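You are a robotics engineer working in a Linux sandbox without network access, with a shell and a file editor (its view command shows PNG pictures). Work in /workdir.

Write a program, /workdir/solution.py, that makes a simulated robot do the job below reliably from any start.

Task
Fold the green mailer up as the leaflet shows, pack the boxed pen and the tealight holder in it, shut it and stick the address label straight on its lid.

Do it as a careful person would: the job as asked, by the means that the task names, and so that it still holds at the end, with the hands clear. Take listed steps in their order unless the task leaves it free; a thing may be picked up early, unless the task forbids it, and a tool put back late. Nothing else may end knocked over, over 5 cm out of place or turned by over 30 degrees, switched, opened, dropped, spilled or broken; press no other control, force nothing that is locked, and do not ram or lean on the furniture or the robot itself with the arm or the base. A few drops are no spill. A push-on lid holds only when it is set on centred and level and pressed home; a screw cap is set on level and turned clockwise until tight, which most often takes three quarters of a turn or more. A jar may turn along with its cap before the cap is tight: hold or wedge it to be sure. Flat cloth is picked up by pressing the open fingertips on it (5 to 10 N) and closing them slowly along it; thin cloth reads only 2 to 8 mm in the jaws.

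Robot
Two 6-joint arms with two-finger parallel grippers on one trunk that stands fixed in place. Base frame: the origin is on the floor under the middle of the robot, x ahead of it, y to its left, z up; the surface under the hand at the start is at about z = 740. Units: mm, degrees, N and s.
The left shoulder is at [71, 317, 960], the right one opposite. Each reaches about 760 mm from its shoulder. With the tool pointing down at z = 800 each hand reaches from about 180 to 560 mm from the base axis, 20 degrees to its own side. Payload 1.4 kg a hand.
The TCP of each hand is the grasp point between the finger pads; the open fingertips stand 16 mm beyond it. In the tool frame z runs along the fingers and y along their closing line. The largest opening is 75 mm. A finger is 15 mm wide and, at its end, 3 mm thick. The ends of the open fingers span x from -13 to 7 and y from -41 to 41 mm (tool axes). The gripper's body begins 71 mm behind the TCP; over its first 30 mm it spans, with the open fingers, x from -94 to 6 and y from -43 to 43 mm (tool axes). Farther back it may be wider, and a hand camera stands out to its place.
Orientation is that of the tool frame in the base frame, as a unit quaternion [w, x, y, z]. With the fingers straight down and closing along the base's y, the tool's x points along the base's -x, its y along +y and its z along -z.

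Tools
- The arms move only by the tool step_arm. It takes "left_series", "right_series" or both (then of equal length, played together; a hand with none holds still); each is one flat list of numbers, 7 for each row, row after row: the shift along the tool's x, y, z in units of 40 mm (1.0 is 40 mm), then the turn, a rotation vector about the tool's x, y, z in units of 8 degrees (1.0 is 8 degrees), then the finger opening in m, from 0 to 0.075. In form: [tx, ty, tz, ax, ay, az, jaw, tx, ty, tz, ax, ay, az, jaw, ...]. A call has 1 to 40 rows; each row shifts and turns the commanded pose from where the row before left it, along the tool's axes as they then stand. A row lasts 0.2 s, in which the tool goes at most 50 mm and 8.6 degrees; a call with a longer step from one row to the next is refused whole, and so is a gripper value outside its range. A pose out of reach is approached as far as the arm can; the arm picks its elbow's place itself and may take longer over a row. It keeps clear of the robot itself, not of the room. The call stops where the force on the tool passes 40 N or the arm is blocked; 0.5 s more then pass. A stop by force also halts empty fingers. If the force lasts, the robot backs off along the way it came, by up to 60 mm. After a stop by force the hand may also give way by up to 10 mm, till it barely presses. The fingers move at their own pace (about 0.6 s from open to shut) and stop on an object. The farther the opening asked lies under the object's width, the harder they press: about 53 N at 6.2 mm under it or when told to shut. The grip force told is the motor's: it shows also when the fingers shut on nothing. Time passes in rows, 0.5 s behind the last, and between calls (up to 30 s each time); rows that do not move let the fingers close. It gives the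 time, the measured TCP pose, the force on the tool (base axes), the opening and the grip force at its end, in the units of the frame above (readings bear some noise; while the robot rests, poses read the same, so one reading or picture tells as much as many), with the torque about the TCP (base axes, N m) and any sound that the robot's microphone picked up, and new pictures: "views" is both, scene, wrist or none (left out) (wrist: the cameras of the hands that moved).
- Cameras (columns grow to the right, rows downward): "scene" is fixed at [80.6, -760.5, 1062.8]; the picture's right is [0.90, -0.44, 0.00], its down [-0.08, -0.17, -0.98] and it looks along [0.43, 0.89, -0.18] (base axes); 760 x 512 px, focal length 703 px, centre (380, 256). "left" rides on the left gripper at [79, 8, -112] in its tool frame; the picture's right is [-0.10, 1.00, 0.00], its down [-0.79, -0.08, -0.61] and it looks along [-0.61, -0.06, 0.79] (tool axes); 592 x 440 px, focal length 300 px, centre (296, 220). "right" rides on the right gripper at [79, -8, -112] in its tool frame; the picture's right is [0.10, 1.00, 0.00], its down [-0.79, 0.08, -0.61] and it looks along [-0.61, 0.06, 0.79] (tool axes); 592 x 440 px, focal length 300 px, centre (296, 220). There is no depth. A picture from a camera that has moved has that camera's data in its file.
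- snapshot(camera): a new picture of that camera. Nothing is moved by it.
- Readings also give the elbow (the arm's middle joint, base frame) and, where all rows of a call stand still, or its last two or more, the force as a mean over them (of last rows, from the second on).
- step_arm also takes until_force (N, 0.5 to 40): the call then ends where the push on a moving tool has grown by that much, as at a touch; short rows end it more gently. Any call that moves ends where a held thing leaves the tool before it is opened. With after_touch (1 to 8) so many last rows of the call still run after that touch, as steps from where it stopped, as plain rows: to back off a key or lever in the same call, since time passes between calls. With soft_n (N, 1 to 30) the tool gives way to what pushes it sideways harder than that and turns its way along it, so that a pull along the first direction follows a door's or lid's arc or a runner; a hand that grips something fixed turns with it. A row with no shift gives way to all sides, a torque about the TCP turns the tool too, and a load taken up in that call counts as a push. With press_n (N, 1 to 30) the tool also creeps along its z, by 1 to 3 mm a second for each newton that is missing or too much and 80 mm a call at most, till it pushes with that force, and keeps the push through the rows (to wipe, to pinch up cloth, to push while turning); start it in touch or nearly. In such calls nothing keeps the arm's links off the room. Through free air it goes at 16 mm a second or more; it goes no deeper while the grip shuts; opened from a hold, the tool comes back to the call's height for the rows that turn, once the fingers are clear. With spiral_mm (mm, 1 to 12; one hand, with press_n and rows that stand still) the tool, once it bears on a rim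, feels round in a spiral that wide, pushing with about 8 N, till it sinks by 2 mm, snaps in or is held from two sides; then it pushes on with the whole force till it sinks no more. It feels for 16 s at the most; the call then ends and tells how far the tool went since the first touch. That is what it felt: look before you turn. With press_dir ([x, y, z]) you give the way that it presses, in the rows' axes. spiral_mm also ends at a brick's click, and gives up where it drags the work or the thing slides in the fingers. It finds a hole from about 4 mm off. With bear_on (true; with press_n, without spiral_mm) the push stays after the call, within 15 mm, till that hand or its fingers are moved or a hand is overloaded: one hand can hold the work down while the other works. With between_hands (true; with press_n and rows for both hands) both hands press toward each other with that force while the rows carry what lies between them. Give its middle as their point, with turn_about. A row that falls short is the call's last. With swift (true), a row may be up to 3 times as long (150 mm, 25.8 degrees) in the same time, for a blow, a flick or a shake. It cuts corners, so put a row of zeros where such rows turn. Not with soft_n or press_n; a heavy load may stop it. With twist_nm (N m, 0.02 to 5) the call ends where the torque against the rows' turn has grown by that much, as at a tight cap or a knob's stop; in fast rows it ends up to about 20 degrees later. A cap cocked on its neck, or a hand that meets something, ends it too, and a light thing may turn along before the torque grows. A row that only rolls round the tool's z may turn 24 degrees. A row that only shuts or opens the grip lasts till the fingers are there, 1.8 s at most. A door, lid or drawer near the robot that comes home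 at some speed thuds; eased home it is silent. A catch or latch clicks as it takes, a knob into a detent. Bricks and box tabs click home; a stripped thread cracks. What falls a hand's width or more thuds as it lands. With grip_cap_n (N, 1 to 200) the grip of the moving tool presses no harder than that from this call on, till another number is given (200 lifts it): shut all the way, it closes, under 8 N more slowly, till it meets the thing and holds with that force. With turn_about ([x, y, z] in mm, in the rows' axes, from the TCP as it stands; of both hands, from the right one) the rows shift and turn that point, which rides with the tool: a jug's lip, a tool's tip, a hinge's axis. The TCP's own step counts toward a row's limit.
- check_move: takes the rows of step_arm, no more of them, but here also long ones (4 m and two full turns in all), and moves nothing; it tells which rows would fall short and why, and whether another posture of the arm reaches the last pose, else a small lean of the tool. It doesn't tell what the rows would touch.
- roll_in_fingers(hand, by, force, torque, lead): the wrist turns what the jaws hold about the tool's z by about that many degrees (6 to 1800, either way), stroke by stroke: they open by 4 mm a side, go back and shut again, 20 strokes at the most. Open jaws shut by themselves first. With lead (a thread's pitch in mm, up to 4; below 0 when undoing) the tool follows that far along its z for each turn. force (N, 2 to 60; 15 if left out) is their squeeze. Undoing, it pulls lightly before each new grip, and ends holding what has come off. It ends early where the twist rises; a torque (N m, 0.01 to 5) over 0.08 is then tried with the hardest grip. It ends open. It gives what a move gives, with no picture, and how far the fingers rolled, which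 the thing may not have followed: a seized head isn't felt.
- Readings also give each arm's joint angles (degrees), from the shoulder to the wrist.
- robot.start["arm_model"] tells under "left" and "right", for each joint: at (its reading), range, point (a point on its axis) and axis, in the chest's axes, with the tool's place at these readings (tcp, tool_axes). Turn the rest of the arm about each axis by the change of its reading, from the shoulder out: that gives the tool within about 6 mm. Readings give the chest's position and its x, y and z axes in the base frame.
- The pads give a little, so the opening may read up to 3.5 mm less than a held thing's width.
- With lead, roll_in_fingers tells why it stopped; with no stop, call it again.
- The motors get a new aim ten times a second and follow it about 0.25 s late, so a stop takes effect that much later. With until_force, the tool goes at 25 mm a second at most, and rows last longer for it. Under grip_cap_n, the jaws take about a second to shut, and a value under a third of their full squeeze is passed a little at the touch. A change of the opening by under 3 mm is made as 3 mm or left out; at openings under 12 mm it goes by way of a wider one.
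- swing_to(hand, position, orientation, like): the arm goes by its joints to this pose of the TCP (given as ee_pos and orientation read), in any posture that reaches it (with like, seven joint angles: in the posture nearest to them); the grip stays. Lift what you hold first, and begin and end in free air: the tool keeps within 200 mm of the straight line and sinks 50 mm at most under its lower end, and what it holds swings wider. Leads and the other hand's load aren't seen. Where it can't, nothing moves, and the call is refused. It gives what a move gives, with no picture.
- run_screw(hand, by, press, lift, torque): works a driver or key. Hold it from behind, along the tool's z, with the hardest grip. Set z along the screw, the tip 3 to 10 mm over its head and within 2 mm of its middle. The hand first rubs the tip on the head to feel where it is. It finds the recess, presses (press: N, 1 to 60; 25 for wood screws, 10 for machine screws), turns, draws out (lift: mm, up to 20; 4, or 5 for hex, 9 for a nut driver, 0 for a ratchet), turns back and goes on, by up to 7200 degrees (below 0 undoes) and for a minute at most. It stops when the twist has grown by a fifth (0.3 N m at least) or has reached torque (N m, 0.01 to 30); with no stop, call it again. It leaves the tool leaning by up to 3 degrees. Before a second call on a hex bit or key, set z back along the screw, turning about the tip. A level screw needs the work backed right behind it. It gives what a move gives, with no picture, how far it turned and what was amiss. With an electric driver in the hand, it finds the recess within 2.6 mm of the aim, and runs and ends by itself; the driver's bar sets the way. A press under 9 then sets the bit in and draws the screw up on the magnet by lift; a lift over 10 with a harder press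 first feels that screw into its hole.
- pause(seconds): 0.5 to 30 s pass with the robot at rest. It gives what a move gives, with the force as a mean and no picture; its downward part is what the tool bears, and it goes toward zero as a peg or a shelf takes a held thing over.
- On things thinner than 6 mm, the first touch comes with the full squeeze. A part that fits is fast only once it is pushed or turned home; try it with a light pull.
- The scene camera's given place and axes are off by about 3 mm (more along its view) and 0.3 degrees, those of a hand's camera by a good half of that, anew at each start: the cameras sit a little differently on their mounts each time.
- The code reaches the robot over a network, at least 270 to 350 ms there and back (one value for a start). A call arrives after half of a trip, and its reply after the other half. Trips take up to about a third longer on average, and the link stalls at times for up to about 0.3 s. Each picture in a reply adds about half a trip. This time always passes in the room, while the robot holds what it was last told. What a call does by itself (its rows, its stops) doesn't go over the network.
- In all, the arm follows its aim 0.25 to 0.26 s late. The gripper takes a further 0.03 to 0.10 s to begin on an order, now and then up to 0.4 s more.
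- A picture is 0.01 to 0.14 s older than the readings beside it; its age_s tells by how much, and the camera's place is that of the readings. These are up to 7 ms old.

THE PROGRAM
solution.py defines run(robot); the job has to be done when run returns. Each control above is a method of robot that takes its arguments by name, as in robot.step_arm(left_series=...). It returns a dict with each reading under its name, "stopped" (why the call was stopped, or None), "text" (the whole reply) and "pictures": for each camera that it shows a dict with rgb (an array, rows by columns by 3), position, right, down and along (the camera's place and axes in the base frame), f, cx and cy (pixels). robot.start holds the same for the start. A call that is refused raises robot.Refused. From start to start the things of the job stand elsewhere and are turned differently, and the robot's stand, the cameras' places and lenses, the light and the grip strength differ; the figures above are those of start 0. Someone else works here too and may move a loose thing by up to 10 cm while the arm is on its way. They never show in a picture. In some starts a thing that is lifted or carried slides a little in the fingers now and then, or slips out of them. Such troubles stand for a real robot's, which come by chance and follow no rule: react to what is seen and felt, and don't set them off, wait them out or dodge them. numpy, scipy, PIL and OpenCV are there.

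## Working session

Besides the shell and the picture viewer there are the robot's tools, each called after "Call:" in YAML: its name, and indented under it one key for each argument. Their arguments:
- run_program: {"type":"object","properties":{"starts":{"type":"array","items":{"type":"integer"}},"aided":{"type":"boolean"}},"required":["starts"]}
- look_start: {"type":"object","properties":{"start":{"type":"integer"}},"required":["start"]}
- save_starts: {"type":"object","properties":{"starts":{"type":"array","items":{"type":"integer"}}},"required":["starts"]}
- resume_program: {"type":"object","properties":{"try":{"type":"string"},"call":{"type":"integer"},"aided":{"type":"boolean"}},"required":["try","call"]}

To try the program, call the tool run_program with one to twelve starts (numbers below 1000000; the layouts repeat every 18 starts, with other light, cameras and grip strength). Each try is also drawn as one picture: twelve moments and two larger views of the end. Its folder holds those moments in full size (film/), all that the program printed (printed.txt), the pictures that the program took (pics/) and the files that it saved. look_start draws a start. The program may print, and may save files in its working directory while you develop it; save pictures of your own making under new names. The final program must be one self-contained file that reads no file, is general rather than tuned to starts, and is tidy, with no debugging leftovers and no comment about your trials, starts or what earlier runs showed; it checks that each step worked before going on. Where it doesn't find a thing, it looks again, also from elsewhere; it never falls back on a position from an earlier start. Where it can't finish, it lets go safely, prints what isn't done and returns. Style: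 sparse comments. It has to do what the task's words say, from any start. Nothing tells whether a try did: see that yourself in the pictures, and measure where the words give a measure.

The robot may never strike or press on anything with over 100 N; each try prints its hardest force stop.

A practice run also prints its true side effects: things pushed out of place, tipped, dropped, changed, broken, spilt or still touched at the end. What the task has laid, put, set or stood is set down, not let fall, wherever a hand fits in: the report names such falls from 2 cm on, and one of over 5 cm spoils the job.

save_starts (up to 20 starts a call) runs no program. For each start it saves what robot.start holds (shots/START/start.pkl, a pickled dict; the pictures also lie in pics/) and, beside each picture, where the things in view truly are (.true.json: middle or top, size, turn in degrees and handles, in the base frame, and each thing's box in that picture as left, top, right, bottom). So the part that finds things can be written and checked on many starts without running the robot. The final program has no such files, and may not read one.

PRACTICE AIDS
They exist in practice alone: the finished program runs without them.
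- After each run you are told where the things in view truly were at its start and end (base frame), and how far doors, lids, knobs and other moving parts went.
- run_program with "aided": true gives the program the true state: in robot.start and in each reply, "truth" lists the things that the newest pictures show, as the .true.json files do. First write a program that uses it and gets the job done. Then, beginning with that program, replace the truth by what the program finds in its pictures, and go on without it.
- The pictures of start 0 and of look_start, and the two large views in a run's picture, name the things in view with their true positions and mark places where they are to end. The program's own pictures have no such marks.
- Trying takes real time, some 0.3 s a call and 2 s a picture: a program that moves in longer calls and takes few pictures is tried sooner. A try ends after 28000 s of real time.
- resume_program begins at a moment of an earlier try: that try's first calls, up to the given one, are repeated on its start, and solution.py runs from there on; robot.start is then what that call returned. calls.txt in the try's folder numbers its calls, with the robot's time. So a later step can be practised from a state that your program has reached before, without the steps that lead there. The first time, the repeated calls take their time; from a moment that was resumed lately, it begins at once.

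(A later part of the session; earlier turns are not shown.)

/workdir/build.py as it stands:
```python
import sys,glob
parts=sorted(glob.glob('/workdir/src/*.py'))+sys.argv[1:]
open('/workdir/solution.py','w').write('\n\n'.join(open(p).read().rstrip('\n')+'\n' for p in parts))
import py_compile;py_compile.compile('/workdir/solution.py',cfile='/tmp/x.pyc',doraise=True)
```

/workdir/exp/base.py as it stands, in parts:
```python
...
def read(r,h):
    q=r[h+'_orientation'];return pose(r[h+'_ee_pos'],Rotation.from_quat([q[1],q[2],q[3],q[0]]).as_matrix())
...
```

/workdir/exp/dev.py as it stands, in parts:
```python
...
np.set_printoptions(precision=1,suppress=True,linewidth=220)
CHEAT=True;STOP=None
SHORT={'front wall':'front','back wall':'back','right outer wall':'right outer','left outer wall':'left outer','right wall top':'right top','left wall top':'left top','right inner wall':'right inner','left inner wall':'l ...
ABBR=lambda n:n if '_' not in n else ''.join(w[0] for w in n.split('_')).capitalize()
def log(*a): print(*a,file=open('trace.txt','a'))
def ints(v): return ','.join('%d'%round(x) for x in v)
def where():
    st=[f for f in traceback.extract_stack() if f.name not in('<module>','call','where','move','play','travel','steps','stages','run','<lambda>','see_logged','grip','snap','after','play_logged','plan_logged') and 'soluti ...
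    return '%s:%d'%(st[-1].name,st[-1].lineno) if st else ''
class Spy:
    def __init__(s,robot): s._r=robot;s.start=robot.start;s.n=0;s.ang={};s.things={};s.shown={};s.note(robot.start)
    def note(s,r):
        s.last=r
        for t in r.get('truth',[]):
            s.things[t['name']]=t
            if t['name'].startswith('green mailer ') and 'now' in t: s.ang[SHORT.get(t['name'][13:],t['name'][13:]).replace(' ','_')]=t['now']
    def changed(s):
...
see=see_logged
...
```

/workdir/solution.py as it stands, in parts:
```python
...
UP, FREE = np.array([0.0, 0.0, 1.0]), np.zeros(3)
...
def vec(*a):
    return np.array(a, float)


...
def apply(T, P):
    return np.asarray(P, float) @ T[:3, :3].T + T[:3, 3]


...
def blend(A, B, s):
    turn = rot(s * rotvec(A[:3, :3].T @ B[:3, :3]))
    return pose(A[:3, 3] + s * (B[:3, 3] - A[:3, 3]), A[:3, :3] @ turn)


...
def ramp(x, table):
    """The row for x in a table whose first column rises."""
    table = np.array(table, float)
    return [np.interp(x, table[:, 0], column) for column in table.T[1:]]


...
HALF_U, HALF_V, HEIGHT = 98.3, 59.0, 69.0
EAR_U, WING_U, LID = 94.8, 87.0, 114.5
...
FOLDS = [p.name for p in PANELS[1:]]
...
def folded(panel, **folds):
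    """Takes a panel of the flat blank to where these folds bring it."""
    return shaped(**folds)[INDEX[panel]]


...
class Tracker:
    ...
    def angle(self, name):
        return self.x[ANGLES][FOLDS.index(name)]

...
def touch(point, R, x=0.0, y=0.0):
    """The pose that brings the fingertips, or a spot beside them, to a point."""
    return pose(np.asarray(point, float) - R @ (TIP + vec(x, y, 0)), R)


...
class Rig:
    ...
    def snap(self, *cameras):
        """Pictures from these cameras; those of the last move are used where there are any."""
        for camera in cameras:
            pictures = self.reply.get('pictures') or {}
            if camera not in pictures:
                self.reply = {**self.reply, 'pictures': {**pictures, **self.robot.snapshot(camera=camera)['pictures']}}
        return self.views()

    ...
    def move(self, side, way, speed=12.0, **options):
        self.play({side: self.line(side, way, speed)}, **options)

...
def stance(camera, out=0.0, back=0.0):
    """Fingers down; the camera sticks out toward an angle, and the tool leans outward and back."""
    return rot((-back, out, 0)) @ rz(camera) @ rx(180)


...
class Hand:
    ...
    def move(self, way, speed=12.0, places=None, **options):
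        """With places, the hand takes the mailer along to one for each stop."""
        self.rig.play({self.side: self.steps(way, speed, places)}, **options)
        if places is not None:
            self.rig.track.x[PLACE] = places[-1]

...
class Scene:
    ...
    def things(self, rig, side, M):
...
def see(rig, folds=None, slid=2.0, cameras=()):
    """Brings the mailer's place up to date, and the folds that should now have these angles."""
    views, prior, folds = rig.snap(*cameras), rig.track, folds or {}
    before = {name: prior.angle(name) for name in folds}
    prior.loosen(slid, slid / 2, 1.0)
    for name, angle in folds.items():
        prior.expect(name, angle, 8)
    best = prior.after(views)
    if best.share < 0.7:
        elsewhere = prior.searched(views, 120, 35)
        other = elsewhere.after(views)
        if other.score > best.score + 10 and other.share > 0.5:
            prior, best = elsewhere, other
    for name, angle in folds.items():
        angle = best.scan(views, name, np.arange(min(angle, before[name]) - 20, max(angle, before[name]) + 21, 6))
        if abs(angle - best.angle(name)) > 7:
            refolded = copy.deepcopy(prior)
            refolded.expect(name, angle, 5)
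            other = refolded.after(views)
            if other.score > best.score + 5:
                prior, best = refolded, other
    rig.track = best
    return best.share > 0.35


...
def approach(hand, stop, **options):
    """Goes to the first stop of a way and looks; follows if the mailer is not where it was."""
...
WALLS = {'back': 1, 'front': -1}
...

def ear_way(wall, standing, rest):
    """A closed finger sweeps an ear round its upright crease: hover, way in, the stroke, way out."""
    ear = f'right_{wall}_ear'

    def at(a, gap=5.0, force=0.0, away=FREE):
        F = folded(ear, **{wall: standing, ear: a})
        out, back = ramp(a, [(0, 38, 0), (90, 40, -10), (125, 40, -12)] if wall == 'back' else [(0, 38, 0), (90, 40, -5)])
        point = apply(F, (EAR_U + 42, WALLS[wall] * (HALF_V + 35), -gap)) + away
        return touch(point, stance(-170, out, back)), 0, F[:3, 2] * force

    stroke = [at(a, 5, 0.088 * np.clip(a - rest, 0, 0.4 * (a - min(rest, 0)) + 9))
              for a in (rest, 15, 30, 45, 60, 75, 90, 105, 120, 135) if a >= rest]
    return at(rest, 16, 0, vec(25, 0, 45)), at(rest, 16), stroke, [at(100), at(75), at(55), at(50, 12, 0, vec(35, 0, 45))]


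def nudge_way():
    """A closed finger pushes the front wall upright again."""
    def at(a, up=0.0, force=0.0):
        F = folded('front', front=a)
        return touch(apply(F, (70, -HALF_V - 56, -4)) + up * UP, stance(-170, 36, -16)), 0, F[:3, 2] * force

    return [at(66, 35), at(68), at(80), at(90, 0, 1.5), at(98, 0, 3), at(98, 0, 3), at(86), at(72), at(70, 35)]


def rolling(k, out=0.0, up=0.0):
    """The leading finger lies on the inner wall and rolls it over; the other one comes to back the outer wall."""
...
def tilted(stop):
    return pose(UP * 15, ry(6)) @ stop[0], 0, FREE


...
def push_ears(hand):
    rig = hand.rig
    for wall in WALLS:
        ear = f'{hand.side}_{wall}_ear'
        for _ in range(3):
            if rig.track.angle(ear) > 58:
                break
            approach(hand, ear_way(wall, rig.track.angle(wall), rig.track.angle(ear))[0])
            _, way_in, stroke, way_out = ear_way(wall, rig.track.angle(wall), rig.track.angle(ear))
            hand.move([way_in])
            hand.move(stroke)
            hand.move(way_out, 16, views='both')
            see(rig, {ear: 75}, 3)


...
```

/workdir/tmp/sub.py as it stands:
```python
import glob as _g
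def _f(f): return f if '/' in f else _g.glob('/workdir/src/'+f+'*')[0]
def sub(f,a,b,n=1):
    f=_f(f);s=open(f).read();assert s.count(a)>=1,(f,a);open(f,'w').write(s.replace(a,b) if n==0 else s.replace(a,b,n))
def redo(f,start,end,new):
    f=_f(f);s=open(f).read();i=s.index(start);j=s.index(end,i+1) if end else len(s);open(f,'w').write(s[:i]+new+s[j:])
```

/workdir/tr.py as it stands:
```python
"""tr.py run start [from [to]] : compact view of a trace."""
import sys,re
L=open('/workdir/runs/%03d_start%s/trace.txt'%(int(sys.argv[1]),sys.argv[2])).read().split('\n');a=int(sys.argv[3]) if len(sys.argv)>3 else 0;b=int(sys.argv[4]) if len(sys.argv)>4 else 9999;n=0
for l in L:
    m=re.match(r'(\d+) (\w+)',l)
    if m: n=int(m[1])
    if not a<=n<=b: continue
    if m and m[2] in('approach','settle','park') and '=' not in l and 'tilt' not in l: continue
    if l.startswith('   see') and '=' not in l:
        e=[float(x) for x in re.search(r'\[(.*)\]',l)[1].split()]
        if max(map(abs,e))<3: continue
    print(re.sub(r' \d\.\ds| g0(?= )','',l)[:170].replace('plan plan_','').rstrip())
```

View /workdir/runs/082_start0/film.png

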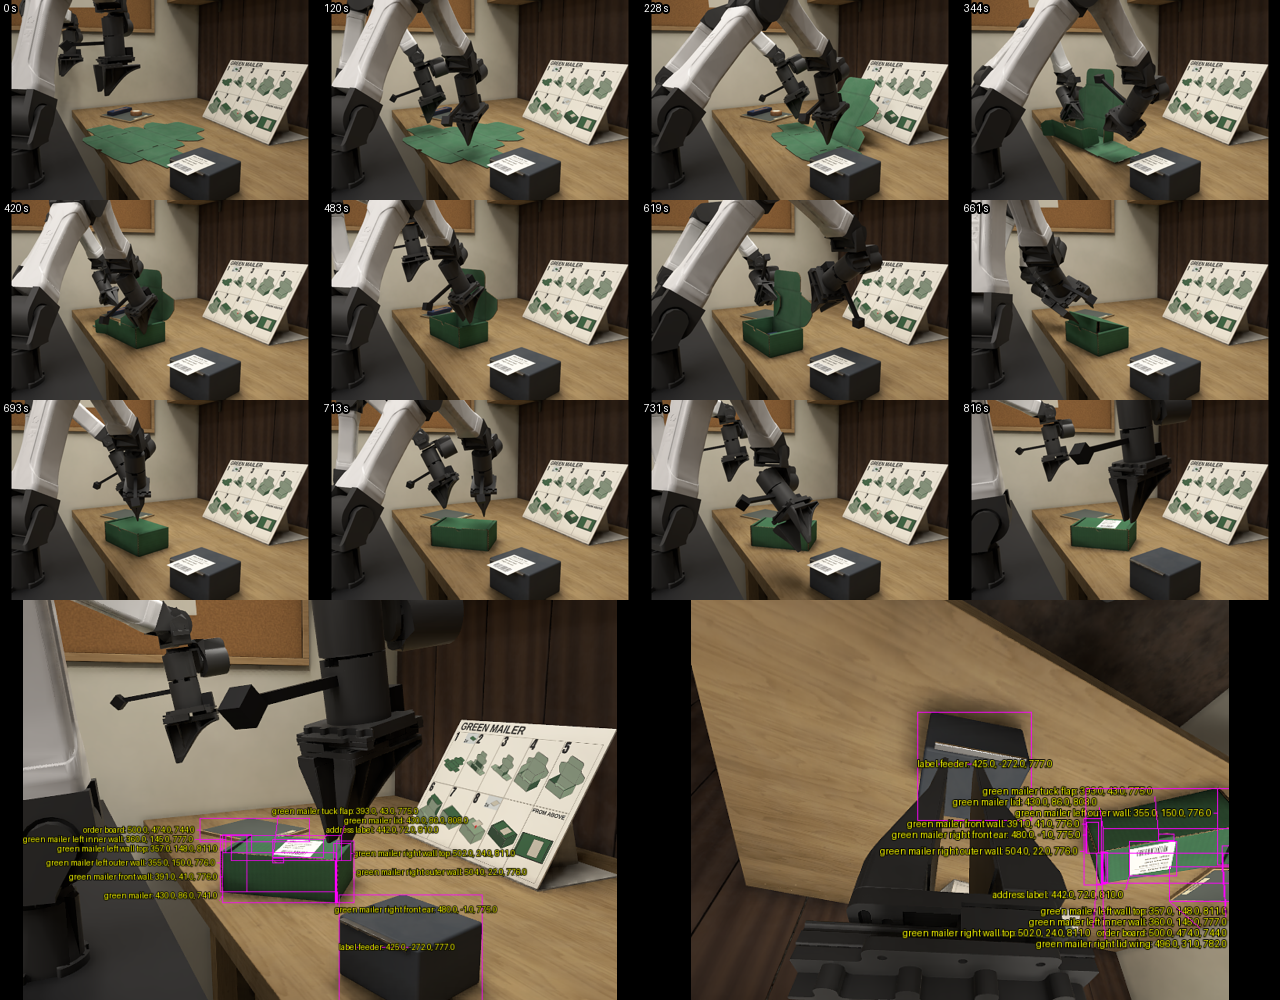

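```bash
cd /workdir && python3 tr.py 82 3 148; echo; python3 tr.py 82 0 155 | cut -c1-150
```

```text
148 latch:1615 R e -8,13,16 F -4,2,1 g13 dM 13,10,1 Rt=82 Ri=98 back=89
149 latch:1619 R e 1,1,-1 F -1,2,-2 g15 dM 8,3,0 Rt=87
   see latch:1623 err [ 1.3 -2.2 -0.7] Rt=80/87
150 let_go:1000 R e 0,-1,-1 F 1,0,-5 g30 dM -1,2,1
== fold the second side wall done: call 150 t 463
   plan relocate:1680 left 4.9 393,66,-85
   plan relocate:1680 left 4.6 380,87,-82
151 approach:1277 R e 0,-1,-1 F 1,0,-1 g35 dM -1,2,1 Ri=91
   see approach:1278 err [ 1.8 -1.3 -0.3] Ri=99/91
152 take_side:1560 R e 0,-2,-1 F 1,-1,1 g35 dM -2,1,0
153 take_side:1561 R e -1,-2,-1 F 0,-1,1 g9 dM -2,3,0
154 carry:1458 R e 2,0,0 F 1,-1,0 g9 dM -59,89,7
   see carry:1460 err [ 3.3  2.4 -1. ]
155 let_go:1000 R e 1,0,1 F 2,0,-2 g30 dM -3,-1,1
   see relocate:1687 err [ 3.1  1.1 -1. ]
157 pack:1772 L e 1,-2,-1 F 1,-6,1 g68 dM -3,-1,1  pen(-301,126,18 y24 t0) tea(-248,50,19 y22 t0)
158 pack:1779 L e 0,-1,-2 F -1,1,1 g68 dM -3,-1,1  pen(-301,126,18 y24 t0) tea(-248,50,19 y22 t0)
161 pack:1781 L e 0,1,2 F -1,-2,1 g68 dM -3,-1,1  pen(-301,126,18 y24 t0) tea(-248,50,19 y22 t0)
162 pack:1782 L e -2,-1,-1 F 0,-1,2 g39 dM -3,-1,1  pen(-301,126,18 y24 t0) tea(-248,50,19 y22 t0)
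163 pack:1783 L e 1,-1,-2 F 0,-1,-2 g39 dM -3,-1,1  pen(-301,125,127 y24 t0) tea(-248,50,19 y22 t0)
   see approach:1278 err [ 4.1  2.3 -0.8]
165 pack:1787 L e -2,-2,-4 F 1,1,0 g39 dM -4,-2,1  pen(-2,11,36 y0 t13) tea(-248,50,19 y22 t0)
169 pack:1790 L e 0,0,3 F 0,0,5 g39 dM -4,-2,1  pen(-1,14,17 y0 t13) tea(-248,50,19 y22 t0)
170 pack:1792 L e 1,2,3 F -1,-1,2 g50 dM -4,-2,1  pen(-1,15,12 y0 t0) tea(-248,50,19 y22 t0)
171 pack:1794 L e 2,1,1 F -4,-4,-2 g50 dM -4,-2,1  pen(-1,15,12 y0 t0) tea(-248,50,19 y22 t0)
172 pack:1795 L e -1,-1,-1 F 0,0,1 dM -4,-2,1  pen(-1,15,12 y0 t0) tea(-248,50,19 y22 t0)
173 pack:1796 L e -1,0,-2 F -1,-1,-2 dM -4,-2,1  pen(1,35,12 y-3 t0) tea(-248,50,19 y22 t0)
   see pack:1799 err [ 3.7 -0.7 -0.9]
== pack the pen done: call 173 t 524
174 pack:1772 L e -1,-1,-1 F 0,-1,1 g75 dM -4,1,1  pen(1,35,12 y-3 t0) tea(-248,50,19 y22 t0)
175 pack:1779 L e 0,0,-1 F -1,0,0 g75 dM -4,1,1  pen(1,35,12 y-3 t0) tea(-293,101,19 y23 t0)
179 pack:1781 L e 1,2,2 F 0,1,1 g75 dM -4,1,1  pen(1,35,12 y-3 t0) tea(-293,101,19 y23 t0)
180 pack:1782 L e 1,1,0 F 1,0,0 dM -4,1,1  pen(1,35,12 y-3 t0) tea(-293,101,19 y23 t0)
181 pack:1783 L e 1,0,1 F 1,1,-1 dM -4,1,1  pen(1,35,12 y-3 t0) tea(-293,101,19 y23 t0)
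ERROR in pack the tealight holder @181 Failed('the left hand has not got the tealight holder') <lambda>:2044 pack:1784 check_hold:1125


155 latch:1619 L e -1,-1,-2 F 0,0,-1 g15 dM 5,0,0 Lt=86 Li=92
   see latch:1623 err [-0.4 -2.6 -0.4] Lt=80/86 Li=99/92
156 let_go:1000 L e -1,-2,-2 F -1,-1,-1 g30 dM 0,3,0
== fold the second side wall done: call 156 t 473
   plan relocate:1680 left 4.9 393,87,-82
   plan relocate:1680 left 4.4 380,86,-82
159 take_side:1560 R e 2,2,-1 F 4,-4,1 g35 dM -2,-3,0
160 take_side:1561 R e 2,3,-1 F 1,0,0 g9 dM -2,-4,0 Ri=102
   see take_side:1562 err [1.6 3.4 0.4]
161 carry:1458 R e 0,2,-1 F 4,-3,2 g9 dM -49,-62,-6
   see carry:1460 err [1.3 4.4 0.3]
162 let_go:1000 R e 1,2,-1 F -1,2,-1 g30 dM -1,-4,0
   see relocate:1687 err [1.3 3.5 0.3]
164 pack:1772 L e -1,-2,-1 F 2,-3,0 g68 dM -1,-3,0  pen(-418,150,18 y111 t0) tea(-339,199,19 y109 t0)
165 pack:1779 L e 0,-1,-1 F 3,-6,1 g68 dM -1,-3,0  pen(-418,150,18 y111 t0) tea(-339,199,19 y109 t0)
168 pack:1781 L e 1,1,0 F 0,1,2 g68 dM -1,-3,0  pen(-418,150,18 y111 t0) tea(-339,199,19 y109 t0)
169 pack:1782 L e 1,0,-2 F 1,-1,-1 g39 dM -1,-3,0  pen(-418,150,19 y111 t0) tea(-339,199,19 y109 t0)
170 pack:1783 L e 2,0,-4 F 0,0,-1 g39 dM -1,-3,0  pen(-418,150,113 y111 t1) tea(-339,199,19 y109 t0)
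   see approach:1278 err [1.7 3.9 0.4]
172 pack:1787 L e -1,-2,-1 F 0,0,2 g39 dM -2,-4,0  pen(-1,13,29 y2 t12) tea(-339,199,19 y109 t0)
176 pack:1790 L e 1,3,11 F -1,0,12 g39 dM -2,-4,0  pen(2,17,16 y3 t13) tea(-339,199,19 y109 t0)
177 pack:1792 L e 1,2,3 F -2,-1,1 g50 dM -2,-4,0  pen(1,19,12 y3 t0) tea(-339,199,19 y109 t0)
178 pack:1794 L e 1,3,3 F 0,-1,-2 g50 dM -2,-4,0  pen(1,19,12 y3 t0) tea(-339,199,19 y109 t0)
179 pack:1795 L e 0,2,1 F 0,0,1 dM -2,-4,0  pen(1,19,12 y3 t0) tea(-339,199,19 y109 t0)
180 pack:1796 L e -1,1,0 F -4,-3,-2 dM -2,-4,0  pen(3,35,12 y-2 t0) tea(-339,199,19 y109 t0)
== pack the pen done: call 180 t 542
181 pack:1772 L e 1,2,0 F 2,-4,0 g74 dM -2,-3,0  pen(3,35,12 y-2 t0) tea(-339,199,19 y109 t0)
182 pack:1779 L e 0,1,-1 F 0,1,2 g74 dM -2,-3,0  pen(3,35,12 y-2 t0) tea(-339,199,19 y109 t0)
186 pack:1781 L e -1,-2,2 F 1,0,2 g74 dM -2,-3,0  pen(3,35,12 y-2 t0) tea(-339,199,19 y109 t0)
187 pack:1782 L e -1,-2,2 F 1,-1,2 g55 dM -2,-3,0  pen(3,35,12 y-2 t0) tea(-340,199,19 y109 t0)
188 pack:1783 L e 0,-1,-1 F 2,-9,-3 g55 dM -2,-3,0  pen(3,35,12 y-2 t0) tea(-340,199,125 y109 t0)
190 pack:1787 L e -1,0,0 F 0,1,1 g54 dM -2,-2,0  pen(3,35,12 y-2 t0) tea(-2,-15,38 y102 t3)
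191 pack:1790 L e -1,-2,1 F -5,-2,5 g54 dM -2,-2,0  pen(3,35,12 y-2 t0) tea(-1,-17,14 y102 t1)
192 pack:1792 L e -1,-1,-1 F -2,-1,1 g68 dM -2,-2,0  pen(3,35,12 y-2 t0) tea(-1,-17,13 y102 t0)
193 pack:1798 L e -1,0,1 F -1,-1,-1 g68 dM -2,-2,0  pen(3,35,12 y-2 t0) tea(-1,-17,13 y102 t0)
== pack the tealight holder done: call 193 t 579
   plan relocate:1680 left 5.7 393,73,-85
   plan relocate:1680 left 1.9 381,86,-83
   plan relocate:1680 right 14.3 360,-74,-98
   plan relocate:1680 right 11.3 373,93,-75
   see approach:1278 err [2.1 4.4 0.2]
196 close_lid:1870 R e 1,1,-1 F 2,-9,0 g30 dM -2,-4,0
197 close_lid:1871 R e 2,3,-1 F 1,-11,0 g2 dM 2,-2,0
198 hem:1857 L e 1,1,0 F 1,-2,1 dM 2,-2,0 front=89
199 hem:1859 L e 0,0,1 F -3,4,-1 dM 2,-2,0
200 hem:1859 L e 0,-1,-1 F -3,3,0 g47 dM -2,-3,1 Lw=59
201 hem:1859 L e 0,-2,0 F -2,2,-1 g40 dM -1,-2,0 Lw=141 lid=-1
202 hem:1859 L e -1,1,0 F -4,2,-2 g7 dM -2,-3,1 Lw=172
203 close_lid:1876 R e 2,1,-2 F 0,-4,0 g29 dM -1,-4,2
   see close_lid:1878 err [ 2.1  3.4 -0.4] Lt=80/86
204 hem:1857 R e 1,0,-1 F -1,-3,0 dM -2,-3,0
205 hem:1859 R e 0,1,2 F 1,2,0 dM -2,-3,0
206 hem:1859 R e 4,2,-3 F 3,4,1 g47 dM -5,-3,-1 Rw=56
207 hem:1859 R e -1,-1,0 F 2,-5,-1 g40 dM -2,-4,0 Rw=147
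208 hem:1859 R e 2,0,-1 F 1,3,1 g8 dM -2,-4,0 Rw=172
209 close_lid:1881 R e 2,0,-2 F -1,-3,0 g29 dM -1,-5,1 Rw=92
210 close_lid:1883 L e 1,-1,-1 F 1,-1,0 g7 dM 2,-5,3 back=91 lid=46
212 close_lid:1887 R e 2,1,-1 F -3,6,1 g74 dM 0,-2,0
213 close_lid:1891 R e 1,-5,-13 F 1,-1,7 g74 L e 0,-6,-8 F -1,-1,2 g7 dM 0,-1,-1 lid=53 tuck=35
214 close_lid:1891 R e 4,3,-14 F -5,1,3 g75 L e 0,-11,-10 F 0,7,4 g7 dM 0,-1,0 tuck=96
215 close_lid:1891 R e 8,8,-1 F 1,-10,0 g53 L e 2,-12,-7 F 0,7,5 g7 dM 1,-3,3 lid=50 tuck=123
216 close_lid:1891 R e 4,-3,2 F 0,2,3 g41 L e 0,-5,-4 F 1,-2,5 g7 dM 2,-2,4 tuck=111
217 close_lid:1892 L e -1,0,0 F 1,0,-1 g28 dM 10,2,1 Lw=103 lid=48 tuck=108
218 close_lid:1894 R e 1,2,8 F 0,-1,6 g41 dM 10,2,1 lid=57 tuck=106
219 close_lid:1894 R e 0,1,0 F 0,1,4 g41 dM 12,4,2 lid=72 tuck=102
220 close_lid:1895 R e 2,0,1 F -3,6,-3 g63 dM 11,4,1 lid=70
   see close_lid:1896 err [2.2 1.5 0.1] Lw=170/103 tuck=97/103
224 close_lid:1902 R e 5,-3,-12 F 3,-4,11 dM -3,-3,1 lid=91 tuck=88
225 close_lid:1903 R e 6,-3,-4 F 3,-2,23 dM -3,-3,1
226 close_lid:1904 R e 3,1,-2 F 0,1,-1 dM -3,-3,1
== shut the lid done: call 227 t 679
   plan turn_box:1968 right 2.6 427,87,-35
229 drag:1307 L e 1,0,0 F 0,1,1 dM -2,-2,0
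230 drag:1307 R e 0,-2,1 F 1,-2,0 dM -1,-1,0
   see drag:1308 err [ 1.9  3.2 -0.1]
231 drag:1311 L e -1,-1,1 F 0,0,9 R e 1,-2,-2 F -1,1,7 dM -2,-3,0
232 drag:1311 L e 7,3,1 F 0,3,3 R e 6,3,-1 F 1,-5,2 dM -2,-3,0
233 drag:1311 L e 0,-2,0 F 0,-1,-2 R e 4,0,-1 F 1,-3,-1 dM 32,-4,32
   see drag:1313 err [2.  4.  0.7]
234 drag:1307 L e 0,0,1 F -2,-1,-1 dM -2,-4,-1
   see drag:1308 err [2.2 3.6 0.8]
235 drag:1307 R e 4,0,0 F 1,3,0 dM -2,-4,-1
   see drag:1308 err [1.9 4.1 0.6]
236 drag:1311 L e -2,0,2 F 0,-1,8 R e 3,-3,-2 F 0,-2,5 dM -2,-4,-1
237 drag:1311 L e 6,8,2 F 6,4,4 R e 1,-6,-1 F 0,-7,4 dM -2,-3,0
238 drag:1311 L e -1,1,0 F 0,0,-3 R e 3,-1,-2 F 0,-1,-2 dM -2,-3,0
239 drag:1307 L e 0,0,-1 F -1,-2,0 dM -2,-3,-1
   see drag:1308 err [2.2 3.2 0.7]
240 drag:1307 R e 3,0,-1 F 0,3,0 dM -2,-3,-1
   see drag:1308 err [2.3 3.3 0.3] tuck=84/88
241 drag:1311 L e -1,-2,1 F 0,1,10 R e 2,-3,-2 F 0,-2,6 dM -2,-3,0
242 drag:1311 L e 5,5,2 F 4,7,5 R e 0,0,-1 F -1,-5,4 dM -2,-3,1
243 drag:1311 L e 0,1,1 F 6,2,-2 R e 1,-1,-2 F 1,1,-1 dM -2,-3,1
== turn the box done: call 244 t 728
245 take_label:1978 R e 2,0,-1 F 0,2,0 g34 dM -2,-3,0  lab(208,-307,75 y-35 t0)
246 take_label:1986 R e 0,-1,-1 F 0,-1,2 g34 dM -2,-3,0  lab(208,-307,75 y-35 t0)
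248 take_label:1988 R e 0,1,-1 F 0,2,-2 g34 dM -2,-3,0  lab(208,-307,75 y-35 t0)
249 take_label:1989 R e -1,1,5 F -2,2,4 dM -2,-3,0  lab(210,-305,85 y-34 t0)
250 take_label:1990 R e 0,0,0 F -1,-4,-2 dM -2,-3,0  lab(212,-309,147 y-45 t50)
251 stick_label:2011 R e -1,2,2 F -2,8,0 dM -2,-3,0  lab(25,7,128 y2 t38)
   see approach:1278 err [2.  3.  0.1]
253 stick_label:2014 R e 0,-1,-2 F 4,-10,1 dM -2,-3,0  lab(26,4,113 y1 t40)
257 stick_label:2014 R e -1,-1,1 F 2,-1,0 dM -2,-3,0  lab(25,0,116 y-6 t39)
262 stick_label:2018 R e 0,0,0 F -1,3,0 dM -2,-3,0  lab(25,0,109 y-6 t40)
263 stick_label:2020 R e 1,0,1 F -1,2,0 dM -2,-3,0  lab(20,-1,77 y0 t4)
264 stick_label:2021 L e 1,-1,2 F 1,0,0 dM -2,-3,0  lab(20,-1,77 y0 t2)
265 stick_label:2022 L e -3,0,-1 F 0,0,8 dM -2,-3,1  lab(20,-2,77 y-1 t2)
266 stick_label:2024 R e 0,0,1 F 3,-4,1 g14 dM -2,-3,0  lab(18,-3,70 y0 t2)
267 stick_label:2025 L e 0,0,-1 F 0,-1,-2 dM -2,-3,0  lab(18,-3,70 y0 t2)
269 stick_label:2027 L e 1,0,-1 F -1,1,1 dM -2,-3,0  lab(18,-3,70 y0 t2)
270 stick_label:2029 L e -2,-2,-3 F -2,-1,-2 dM -2,-3,0  lab(18,-3,70 y0 t2)
271 stick_label:2029 L e -2,0,-3 F -1,0,-2 dM -2,-3,0  lab(18,-3,70 y0 t2)
272 stick_label:2029 L e -3,-2,-2 F 2,0,-1 dM -2,-3,0  lab(18,-3,70 y0 t2)
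273 stick_label:2029 L e -2,2,-3 F 1,0,0 dM -2,-3,0  lab(18,-3,70 y0 t2)
274 stick_label:2030 L e 0,-1,0 F -9,-2,-4 dM -2,-3,0  lab(18,-3,70 y0 t2)
   see stick_label:2031 err [1.8 3.1 0.5]
== stick on the label done: call 274 t 812
== clear the hands done: call 275 t 816
```

```bash
cd /workdir && python3 tr.py 82 3 100 147 | grep -v "push_ears:1589\|approach"; echo; python3 tr.py 82 0 104 154 | grep "roll_side:1606\|latch\|1590\|!"
```

```text
100 push_ears:1590 L e 10,-16,-4 F -2,1,-4 dM -3,2,1 tilt 1 front=77 Lo=-1 Lfe=148
101 push_ears:1591 L e 0,1,-1 F 1,0,-1 dM -3,2,1 tilt 1 Lfe=76
   see push_ears:1592 err [ 1.4 -1.  -0.3] front=86/77 Lfe=62/76
102 first_side:1649 L e 1,-1,0 F -1,0,2 dM -1,1,0 tilt 1
103 first_side:1650 L e -1,0,0 F 0,0,-2 dM 2,2,-2 tilt 1 front=88
105 roll_side:1600 R e 0,-1,-1 F -1,-4,2 g2 dM -2,2,0 tilt 5 Ro=2 Rt=1 back=79
106 roll_side:1601 L e -11,4,-2 F -2,-2,1 g8 dM 0,-2,0 tilt 5
107 roll_side:1602 R e 4,0,-2 F 4,4,8 g2 dM 0,-1,0 tilt 1 Li=3 Lt=3 Lo=4 back=80
   see roll_side:1604 err [ 0.9 -1.5 -0.8] Lt=-0/3
108 roll_side:1606 L e -7,5,2 F -3,5,0 g20 dM 0,1,0 tilt 1 Li=13 Lt=14 Lo=20
109 roll_side:1606 L e 2,3,3 F -1,5,-1 g42 dM -1,1,0 tilt 1 Li=8 Lt=10 Lo=60 Lbe=82 Lfe=82
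110 roll_side:1606 L e 0,1,0 F -4,-3,3 g72 dM -1,1,1 tilt 1 Li=13 Lt=30 Lo=90 Lbe=90 Lfe=90
111 roll_side:1608 R e 1,0,-2 F 2,3,7 g2 dM -1,1,0 tilt 2 back=89
112 roll_side:1606 L e 10,-6,-5 F 0,-1,2 g66 dM -1,1,0 tilt 1 front=81 Li=37 Lt=68 Lfe=92
113 roll_side:1606 L e 1,-2,-4 F -1,-1,3 g39 dM 0,1,0 Li=66 Lt=79 Lfe=90
  ! 114 stopped in row 9 (left hand): the held thing left the tool;
115 latch:1615 L e 4,5,9 F -1,-2,0 g12 dM 3,0,-1 Ro=0 Li=110 Lt=69
  ! 116 heard: click, click
116 latch:1618 L e 3,3,-1 F -1,-2,21 g12 dM 3,0,-1 Li=100 Lt=79
  ! 117 stopped in row 3 (left hand): the held thing left the tool;
118 latch:1619 L e 1,1,1 F 3,6,0 g14 dM 3,0,-1 front=87
   see latch:1623 err [ 0.2 -4.9 -0.8]
119 let_go:1000 R e 1,17,30 F 0,0,-2 g35 dM 1,5,1
120 let_go:1000 L e -1,-2,-3 F -2,-3,-2 g30 dM 1,7,1
== fold the first side wall done: call 120 t 382
123 take_side:1560 L e 1,-1,0 F -1,-3,2 g35 dM -1,3,1
124 take_side:1561 L e 0,-1,-1 F 1,1,2 g9 dM -2,2,1
   plan second_side:1664 right 2.5 433,-13,-88
125 carry:1458 L e 1,-2,-1 F -1,-2,1 g9 dM 15,59,17
   see carry:1460 err [ 3.  -0.7 -0.9]
126 second_side:1665 L e 1,-2,-2 F 1,0,12 g9 dM -3,0,0
129 push_ears:1590 R e -5,8,9 F 2,-5,2 dM -2,0,0 Rbe=146
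130 push_ears:1591 R e 1,0,0 F -2,-1,-1 dM -2,0,0 Rbe=74
133 push_ears:1590 R e -8,-15,-2 F 1,6,-4 dM -2,1,1 Rfe=158
134 push_ears:1591 R e 1,1,1 F -1,1,0 dM -2,1,1 Rfe=81
136 roll_side:1600 L e -3,-4,-3 F 1,1,-1 g9 dM -7,6,1 tilt 5
137 roll_side:1601 R e 5,1,0 F 2,-2,1 g8 dM -5,9,1 tilt 4
138 roll_side:1602 L e -5,-4,-2 F -1,-1,13 g9 dM -4,8,1 Ro=8 Rt=4 Ri=4
   see roll_side:1604 err [ 1.3 -3.9 -1.3] Rt=-0/4
139 roll_side:1606 R e 3,5,3 F 1,0,-2 g20 dM 0,4,1 Ro=17 Rt=24 Ri=14
140 roll_side:1606 R e 0,-1,0 F 1,3,-1 g42 dM -2,3,0 Rfe=84 Ro=41 Rt=41 Rbe=81
141 roll_side:1606 R e -6,-1,4 F 1,-4,2 g72 dM -2,3,0 Rfe=89 Ro=87 Rt=38 Ri=10 Rbe=89
142 roll_side:1608 L e -2,-1,-1 F -1,-1,12 g9 dM -2,3,0 tilt 1
143 roll_side:1606 R e -8,-9,-7 F 1,-2,2 g66 dM -2,3,0 Ro=89 Rt=89 Ri=13 back=86
144 roll_side:1606 R e -1,-4,-2 F 1,-2,6 g39 dM -1,3,0 Rt=99 Ri=41
145 let_go:1000 L e 0,1,1 F 1,1,-2 g30 dM -1,3,0
  ! 147 stopped in row 9 (right hand): the held thing left the tool; heard: click, click

106 push_ears:1590 R e -14,-16,-3 F -1,9,-4 dM -4,-3,-1 tilt 1 Rfe=152 front=81 Ro=-2
114 roll_side:1606 R e 6,5,2 F 4,3,0 g20 dM 0,-4,2 tilt 1 Ro=18 Rt=21 Ri=14
115 roll_side:1606 R e -4,0,3 F 1,3,0 g42 dM -2,-4,1 tilt 1 Rfe=81 Ro=49 Rt=35 Ri=12 Rbe=79
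116 roll_side:1606 R e -2,-2,-3 F 2,4,1 g72 dM -2,-4,1 tilt 1 Rfe=90 Ro=90 Rt=38 Rbe=90
118 roll_side:1606 R e -7,-5,-6 F 4,-6,5 g66 dM -2,-4,1 tilt 1 front=83 Rt=82 Ri=21
119 roll_side:1606 R e 2,-2,-3 F 2,-2,7 g39 dM -1,-4,1 Rt=88 Ri=55 Lo=0
  ! 120 stopped in row 9 (right hand): the held thing left the tool;
121 latch:1615 R e -4,7,12 F 6,-7,3 g11 dM 2,-1,2 tilt 1 Rt=68 Ri=111
  ! 122 heard: click, click
122 latch:1618 R e -2,6,2 F 5,-6,20 g12 dM 2,0,2 Rt=79 Ri=100
123 latch:1619 R e 1,4,1 F -1,1,-3 g13 dM 2,0,2 front=87
   see latch:1623 err [2.  4.2 0.1]
134 push_ears:1590 L e 2,10,7 F 0,-4,-2 dM -1,-1,0 Lbe=143
138 push_ears:1590 L e 7,-14,-2 F -2,2,0 dM -1,-2,0 Lfe=159
144 roll_side:1606 L e -4,6,-1 F -3,2,-1 g20 dM -1,-2,0 Lo=14 Lt=28 Li=14
145 roll_side:1606 L e 1,0,1 F -3,1,-1 g42 dM -2,-1,1 Lfe=84 Lo=42 Lt=44 Li=11 Lbe=81
146 roll_side:1606 L e 5,1,4 F -2,6,1 g72 dM -2,-1,1 Lfe=88 Lo=82 Lbe=88
148 roll_side:1606 L e 8,-6,-3 F -3,-1,4 g66 dM -2,-1,1 back=86 Lo=90 Lt=85
149 roll_side:1606 L e -1,-2,-1 F -3,-6,5 g39 dM -2,-1,1 Lt=99 Li=41
  ! 152 stopped in row 9 (left hand): the held thing left the tool;  heard: click, click
153 latch:1615 L e 7,11,11 F -1,-2,2 g12 dM 12,-4,-1 back=89 Lt=81 Li=98
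  ! 154 stopped in row 1 (left hand): the held thing left the tool;
```

```bash
cd /workdir
cat > /tmp/ed.py <<'E'
exec(open('tmp/sub.py').read())
redo('65_','def ear_way','def nudge_way','''def ear_way(wall, standing, rest):
    """A closed finger sweeps an ear round its upright crease: hover, way in, the stroke, way out."""
    ear, s = f'right_{wall}_ear', WALLS[wall]

    def at(a, gap=4.0, force=0.0, away=FREE):
        F = folded(ear, **{wall: standing, ear: a})
        back, = ramp(a, [(0, 0), (90, -10), (160, -22)] if wall == 'back' else [(0, -12), (90, -3), (160, 16)])
        point = apply(F, (EAR_U + 42, s * (HALF_V + 19), -gap)) + away
        return touch(point, stance(-170, 36, back)), 0, F[:3, 2] * force

    stroke = [at(a, 4, 0.088 * np.clip(a - rest, 0, 0.4 * (a - min(rest, 0)) + 9))
              for a in (rest, *range(15, 151, 15), 158) if a >= rest]
    return at(rest, 16, 0, vec(25, 0, 60)), at(rest, 16), stroke, [at(120), at(95), at(70), at(60, 12, 0, vec(35, 0, 60))]


''')
sub('65_',"if rig.track.angle(ear) > 58:","if rig.track.angle(ear) > 66:")
sub('65_',"see(rig, {ear: 75}, 3)","see(rig, {ear: 84, **({'front': 84} if wall == 'front' else {})}, 3)")
sub('50_',"""prior, folds = rig.snap(*cameras), rig.track, folds or {}
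""","""prior = rig.snap(*cameras), rig.track
    folds = {name: angle for name, angle in (folds or {}).items() if not prior.fixed[FOLDS.index(name)]}
""")
sub('65_',"{ear: 84, **({'front': 84} if wall == 'front' else {})}","{ear: 84, wall: 84}")
sub('exp/dev.py','CHEAT=True','CHEAT=False')
sub('exp/dev.py',"""            s.things[t['name']]=t
""","""            if 'mailer' not in t['name'] and 'centre' in t:
                o=s.first.setdefault(t['name'],t['centre'])
                if np.linalg.norm(np.subtract(o,t['centre']))>4 and not any(w in where() for w in ('pack','label','shove')): log('  MOVED',s.n,t['name'],ints(np.subtract(t['centre'],o)));s.first[t['name']]=t['centre']
                if any(w in where() for w in ('pack','label')): s.first[t['name']]=t['centre']
            s.things[t['name']]=t
""")
sub('exp/dev.py',"s.shown={};s.note","s.shown={};s.first={};s.note")
E
python3 /tmp/ed.py && cat > exp/t1.py <<'E'
STOP='fold the first side wall'
def roll_side(hand, held, loose, upright):
    rig, helper = hand.rig, hand.other
    approach(hand, rolling(0, 34, 25))
    rig.holder = None
    helper.move([loose, tilted(loose)])
    hand.move([rolling(0, 34, 18), rolling(0, 0, 18)], 10)
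    helper.move([loose, held], views='both')
    rig.holder = helper.side
    see(rig, {f'{hand.side}_outer': 5}, 4)
    def rep(): log('      ',{ABBR(k):v for k,v in rig.robot.ang.items() if k in('front','back') or k.startswith(hand.side) and 'wing' not in k})
    for rows in ((1, 2), (3, 4), (5, 6)):
        hand.move([rolling(k) for k in rows],views='both');rep()
    helper.move([upright]);rep()
    for k in (6,7,8,9):
        A,B=rolling(k),rolling(k+1)
        for s in (.34,.67,1) if k<8 else (1,):
            hand.move([(blend(A[0],B[0],s),A[1]+s*(B[1]-A[1]),vec(*A[2])+s*(vec(*B[2])-vec(*A[2])))],views='wrist');rep()
E
python3 build.py exp/dev.py exp/t1.py; grep -n "def see" -A4 solution.py | head -8
```

```text
1211:def see(rig, folds=None, slid=2.0, cameras=()):
1212-    """Brings the mailer's place up to date, and the folds that should now have these angles."""
1213-    views, prior = rig.snap(*cameras), rig.track
1214-    folds = {name: angle for name, angle in (folds or {}).items() if not prior.fixed[FOLDS.index(name)]}
1215-    before = {name: prior.angle(name) for name in folds}
--
1755:def seek(rig, thing):
1756-    """Looks all over the left arm's part of the desk."""
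```

Call:
resume_program:
  try: "082_start3"
  call: 86
  aided: true

```text
start 3: the program ran to its end; ended at 400 s after 42 calls; force stops 0; side effects: ml box back is still touched; ml box right back ear is still touched; ml box left side is still touched; ml box left inner is still touched; ml box left roll is still touched; picture: runs/083_start3/film.png
truly, at the start (base frame, mm): green mailer middle [384.0, -3.0, 741.0], turned -75.0 degrees; boxed pen middle [456.0, 402.0, 758.0], turned -58.0 degrees; green mailer inside top [387.0, -2.0, 743.0], turned -75.0 degrees; tealight holder middle [388.0, 339.0, 759.0], turned -60.0 degrees; address label middle [360.0, -433.0, 815.0], turned -111.0 degrees; green mailer right front ear middle [326.0, -144.0, 741.0], turned to -0.0 degrees (shut 90.0, open 0.0); green mailer front wall middle [294.0, -27.0, 741.0], turned to 0.0 degrees (shut 90.0, open 0.0); green mailer right outer wall middle [418.0, -131.0, 741.0], turned to -0.0 degrees (shut 90.0, open 0.0); green mailer left inner wall middle [330.0, 198.0, 741.0], turned to 0.0 degrees (shut 90.0, open 0.0); green mailer left wall top middle [339.0, 162.0, 741.0], turned to 0.0 degrees (shut 90.0, open 0.0); green mailer right wall top middle [428.0, -168.0, 741.0], turned to 0.0 degrees (shut 90.0, open 0.0); green mailer left outer wall middle [349.0, 126.0, 741.0], turned to -0.0 degrees (shut 90.0, open 0.0); green mailer right inner wall middle [437.0, -204.0, 741.0], turned to 0.0 degrees (shut 90.0, open 0.0); green mailer left back ear middle [441.0, 138.0, 741.0], turned to 0.0 degrees (shut 90.0, open 0.0); green mailer left front ear middle [263.0, 91.0, 741.0], turned to -0.0 degrees (shut 90.0, open 0.0); green mailer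 right back ear middle [504.0, -96.0, 741.0], turned to 0.0 degrees (shut 90.0, open 0.0)
truly, at the end (base frame, mm): green mailer middle [414.0, -67.0, 742.0], turned -103.0 degrees; boxed pen middle [456.0, 402.0, 758.0], turned -58.0 degrees; green mailer inside top [418.0, -68.0, 743.0], turned -103.0 degrees; tealight holder middle [388.0, 339.0, 759.0], turned -60.0 degrees; address label middle [360.0, -433.0, 815.0], turned -111.0 degrees; green mailer left outer wall middle [436.0, 28.0, 776.0], turned to 90.4 degrees (shut 90.0, open 0.0); green mailer left inner wall middle [435.0, 22.0, 779.0], turned to 109.5 degrees (shut 90.0, open 0.0); green mailer left back ear middle [467.0, 18.0, 775.0], turned to 90.0 degrees (shut 90.0, open 0.0); green mailer right back ear middle [444.0, -199.0, 775.0], turned to -0.9 degrees (shut 90.0, open 0.0); green mailer left wall top middle [435.0, 25.0, 812.0], turned to 70.6 degrees (shut 90.0, open 0.0); green mailer left front ear middle [402.0, 33.0, 776.0], turned to 90.0 degrees (shut 90.0, open 0.0); green mailer right lid wing middle [446.0, -191.0, 868.0], turned to 0.0 degrees (shut 90.0, open 0.0); green mailer right outer wall middle [384.0, -197.0, 742.0], turned to 0.6 degrees (shut 90.0, open 0.0); green mailer back wall middle [471.0, -81.0, 776.0], turned to 89.8 degrees (shut 90.0, open 0.0); green mailer right wall top middle [375.0, -234.0, 742.0], turned to 1.2 degrees (shut 90.0, open 0.0); green mailer left lid wing middle [502.0, 28.0, 868.0], turned to -10.9 degrees (shut 90.0, open 0.0)
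truly, parts that move: green mailer right front ear turns from 90 (shut) to 0 (open) degrees: -0 at the start, -33.2 to 40.7 on the way, -12.1 at the end; green mailer front wall turns from 90 (shut) to 0 (open) degrees: 0 at the start, 0 to 150.9 on the way, 87.6 at the end; green mailer right outer wall turns from 90 (shut) to 0 (open) degrees: -0 at the start, -0 to 2.2 on the way, 0.6 at the end; green mailer left inner wall turns from 90 (shut) to 0 (open) degrees: 0 at the start, 0 to 110.2 on the way, 109.5 at the end; green mailer left wall top turns from 90 (shut) to 0 (open) degrees: 0 at the start, 0 to 99.7 on the way, 70.6 at the end; green mailer right wall top turns from 90 (shut) to 0 (open) degrees: 0 at the start, 0 to 1.5 on the way, 1.2 at the end; green mailer left outer wall turns from 90 (shut) to 0 (open) degrees: -0 at the start, -0.8 to 90.4 on the way, 90.4 at the end; green mailer right inner wall turns from 90 (shut) to 0 (open) degrees: 0 at the start, -0.1 to 0.9 on the way, 0.9 at the end
ERROR in fold the first side wall @128 Failed('stopped in row 4 (left hand): the arm was blocked; the commanded pose is now the measured one') first_side:1654 latch:1619 move:1112 play:968
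calls
```

```bash
cd /workdir; python3 tr.py 83 3 94 | tr -d "'"
```

```text
94 approach:1278 L e 0,-1,0 F 1,-4,0 dM -2,1,1 tilt 1
95 push_ears:1590 L e 0,-1,-2 F 0,-3,1 dM -2,2,1 tilt 1
96 push_ears:1591 L e 2,13,13 F -1,-1,-1 dM 0,5,0 tilt 1 Lbe=168
97 push_ears:1592 L e 0,0,0 F 1,0,-1 dM -1,5,0 tilt 1 Lbe=87
98 approach:1278 L e 1,1,1 F -1,3,-2 dM -2,2,1 tilt 1
99 push_ears:1590 L e 0,-1,-1 F 0,1,2 dM -1,3,1 tilt 1
100 push_ears:1591 L e 6,-18,-5 F -2,-4,2 dM -5,2,3 tilt 1 front=79 Lfe=167 Rbe=1
101 push_ears:1592 L e 0,-1,-1 F 1,1,-2 dM -5,2,3 tilt 1 Lfe=87
102 first_side:1650 L e 1,0,1 F 1,0,4 dM 0,1,1 tilt 1
103 first_side:1651 L e -1,0,0 F 0,0,-2 dM 3,3,-1 tilt 1 front=88 Rbe=-1
104 approach:1278 L e 0,1,-1 F 2,-1,1 g8 dM 2,2,-1 tilt 1
105 roll_side:2164 R e 0,0,-1 F -1,-1,2 g2 dM -1,4,0 tilt 5 Ro=2 back=79
106 roll_side:2165 L e -13,5,-3 F -3,2,0 g8 dM 1,0,-1 tilt 5
107 roll_side:2166 R e 4,1,-1 F 4,6,8 g2 dM 1,0,-1 tilt 1 Li=4 Lt=4 Lo=4 Rbe=0 back=80
   see roll_side:2168 err [ 0.9 -1.  -0.2] Lt=-1/4
108 roll_side:2171 L e -7,6,1 F -3,-2,0 g20 dM 0,2,0 tilt 1 Li=13 Lt=14 Lo=20
       {front: 88.0, Li: 13.3, Lt: 14.1, Lo: 20.9, Lbe: 87.0, Lfe: 87.0, back: 80.9}
109 roll_side:2171 L e 2,2,3 F -2,7,-2 g42 dM -1,1,0 tilt 1 Li=7 Lt=8 Lo=61
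       {front: 88.0, Li: 7.2, Lt: 8.6, Lo: 61.8, Lbe: 87.0, Lfe: 87.0, back: 80.9}
110 roll_side:2171 L e 0,1,0 F -4,0,3 g72 dM -1,2,0 tilt 1 Li=13 Lt=31 Lo=90 Lbe=90 Lfe=90
       {front: 88.0, Li: 13.5, Lt: 31.2, Lo: 90.4, Lbe: 90.2, Lfe: 90.1, back: 80.9}
111 roll_side:2172 R e 2,0,-1 F 5,6,6 g2 dM -1,2,0 tilt 1 back=89
       {front: 88.0, Li: 13.2, Lt: 31.9, Lo: 90.4, Lbe: 90.0, Lfe: 90.0, back: 89.3}
112 roll_side:2176 L e 1,0,-1 F -4,-5,3 g72 dM -1,2,0 tilt 1 Lt=45
       {front: 88.0, Li: 13.2, Lt: 45.7, Lo: 90.4, Lbe: 90.0, Lfe: 90.0, back: 89.5}
113 roll_side:2176 L e 0,0,-2 F -2,3,0 g72 dM -1,2,0 tilt 1 Lt=59
       {front: 88.0, Li: 12.9, Lt: 59.3, Lo: 90.4, Lbe: 90.0, Lfe: 90.0, back: 89.5}
114 roll_side:2176 L e 4,-1,-2 F -3,-3,2 g72 dM -1,2,0 tilt 1 Li=9 Lt=73
       {front: 88.0, Li: 9.8, Lt: 73.0, Lo: 90.4, Lbe: 90.0, Lfe: 90.0, back: 89.5}
115 roll_side:2176 L e 10,-6,-6 F 0,-1,4 g69 dM -1,2,0 tilt 1 Lt=82
       {front: 88.0, Li: 9.9, Lt: 82.7, Lo: 90.3, Lbe: 90.0, Lfe: 90.0, back: 89.5}
116 roll_side:2176 L e 10,-10,-9 F -4,-5,3 g69 dM -1,2,0 tilt 1 Lt=91
       {front: 87.7, Li: 9.7, Lt: 91.0, Lo: 90.3, Lbe: 90.0, Lfe: 90.0, back: 89.6}
117 roll_side:2176 L e 9,-11,-12 F -2,-1,2 g66 dM -1,2,0 tilt 1 Lt=99
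       {front: 87.7, Li: 10.3, Lt: 99.1, Lo: 90.3, Lbe: 90.0, Lfe: 90.0, back: 89.6}
118 roll_side:2176 L e 3,-8,-8 F -1,0,1 g51 dM 0,3,0 tilt 1 Li=27
       {front: 87.7, Li: 27.7, Lt: 99.7, Lo: 90.3, Lbe: 90.0, Lfe: 90.0, back: 89.6}
119 roll_side:2176 L e 0,-5,-5 F 0,2,3 g38 dM 1,3,-1 Li=46
       {front: 87.7, Li: 46.2, Lt: 99.5, Lo: 90.3, Lbe: 90.0, Lfe: 90.0, back: 89.7}
120 latch:1616 L e 6,4,10 F -1,-1,1 g13 dM 6,1,-2 tilt 1 Li=107 Lt=68 Rbe=-1
121 latch:1619 L e 4,3,0 F -1,-2,20 g13 dM 5,1,-2 Ro=0 Li=109
122 latch:1619 L e -1,-2,-8 F 0,-1,30 g12 dM 5,1,-2
  ! 123 stopped in row 2 (left hand): the held thing left the tool;
124 latch:1619 L e -3,-1,-7 F 2,1,35 g12 dM 6,1,-2 Lt=70
125 latch:1619 L e -5,0,-7 F 3,0,33 g12 dM 6,1,-2 Li=108
126 latch:1619 L e 5,3,0 F -3,-3,25 g13 dM 6,0,-2 Li=109 Lt=68
  ! 127 stopped in row 4 (left hand): the held thing left the tool;
  ! 128 stopped in row 4 (left hand): the arm was blocked; the commanded pose is now the measured one FL [-0.7, 0.5, 2.9] FR [0.2, 1.0, -1.5] stops so far: 1
128 latch:1619 L e 0,0,0 F 0,-1,3 g12 dM 7,0,-2
ERROR in fold the first side wall @128 Failed(stopped in row 4 (left hand): the arm was blocked; the commanded pose is now the measured one) first_side:1654 latch:1619
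```

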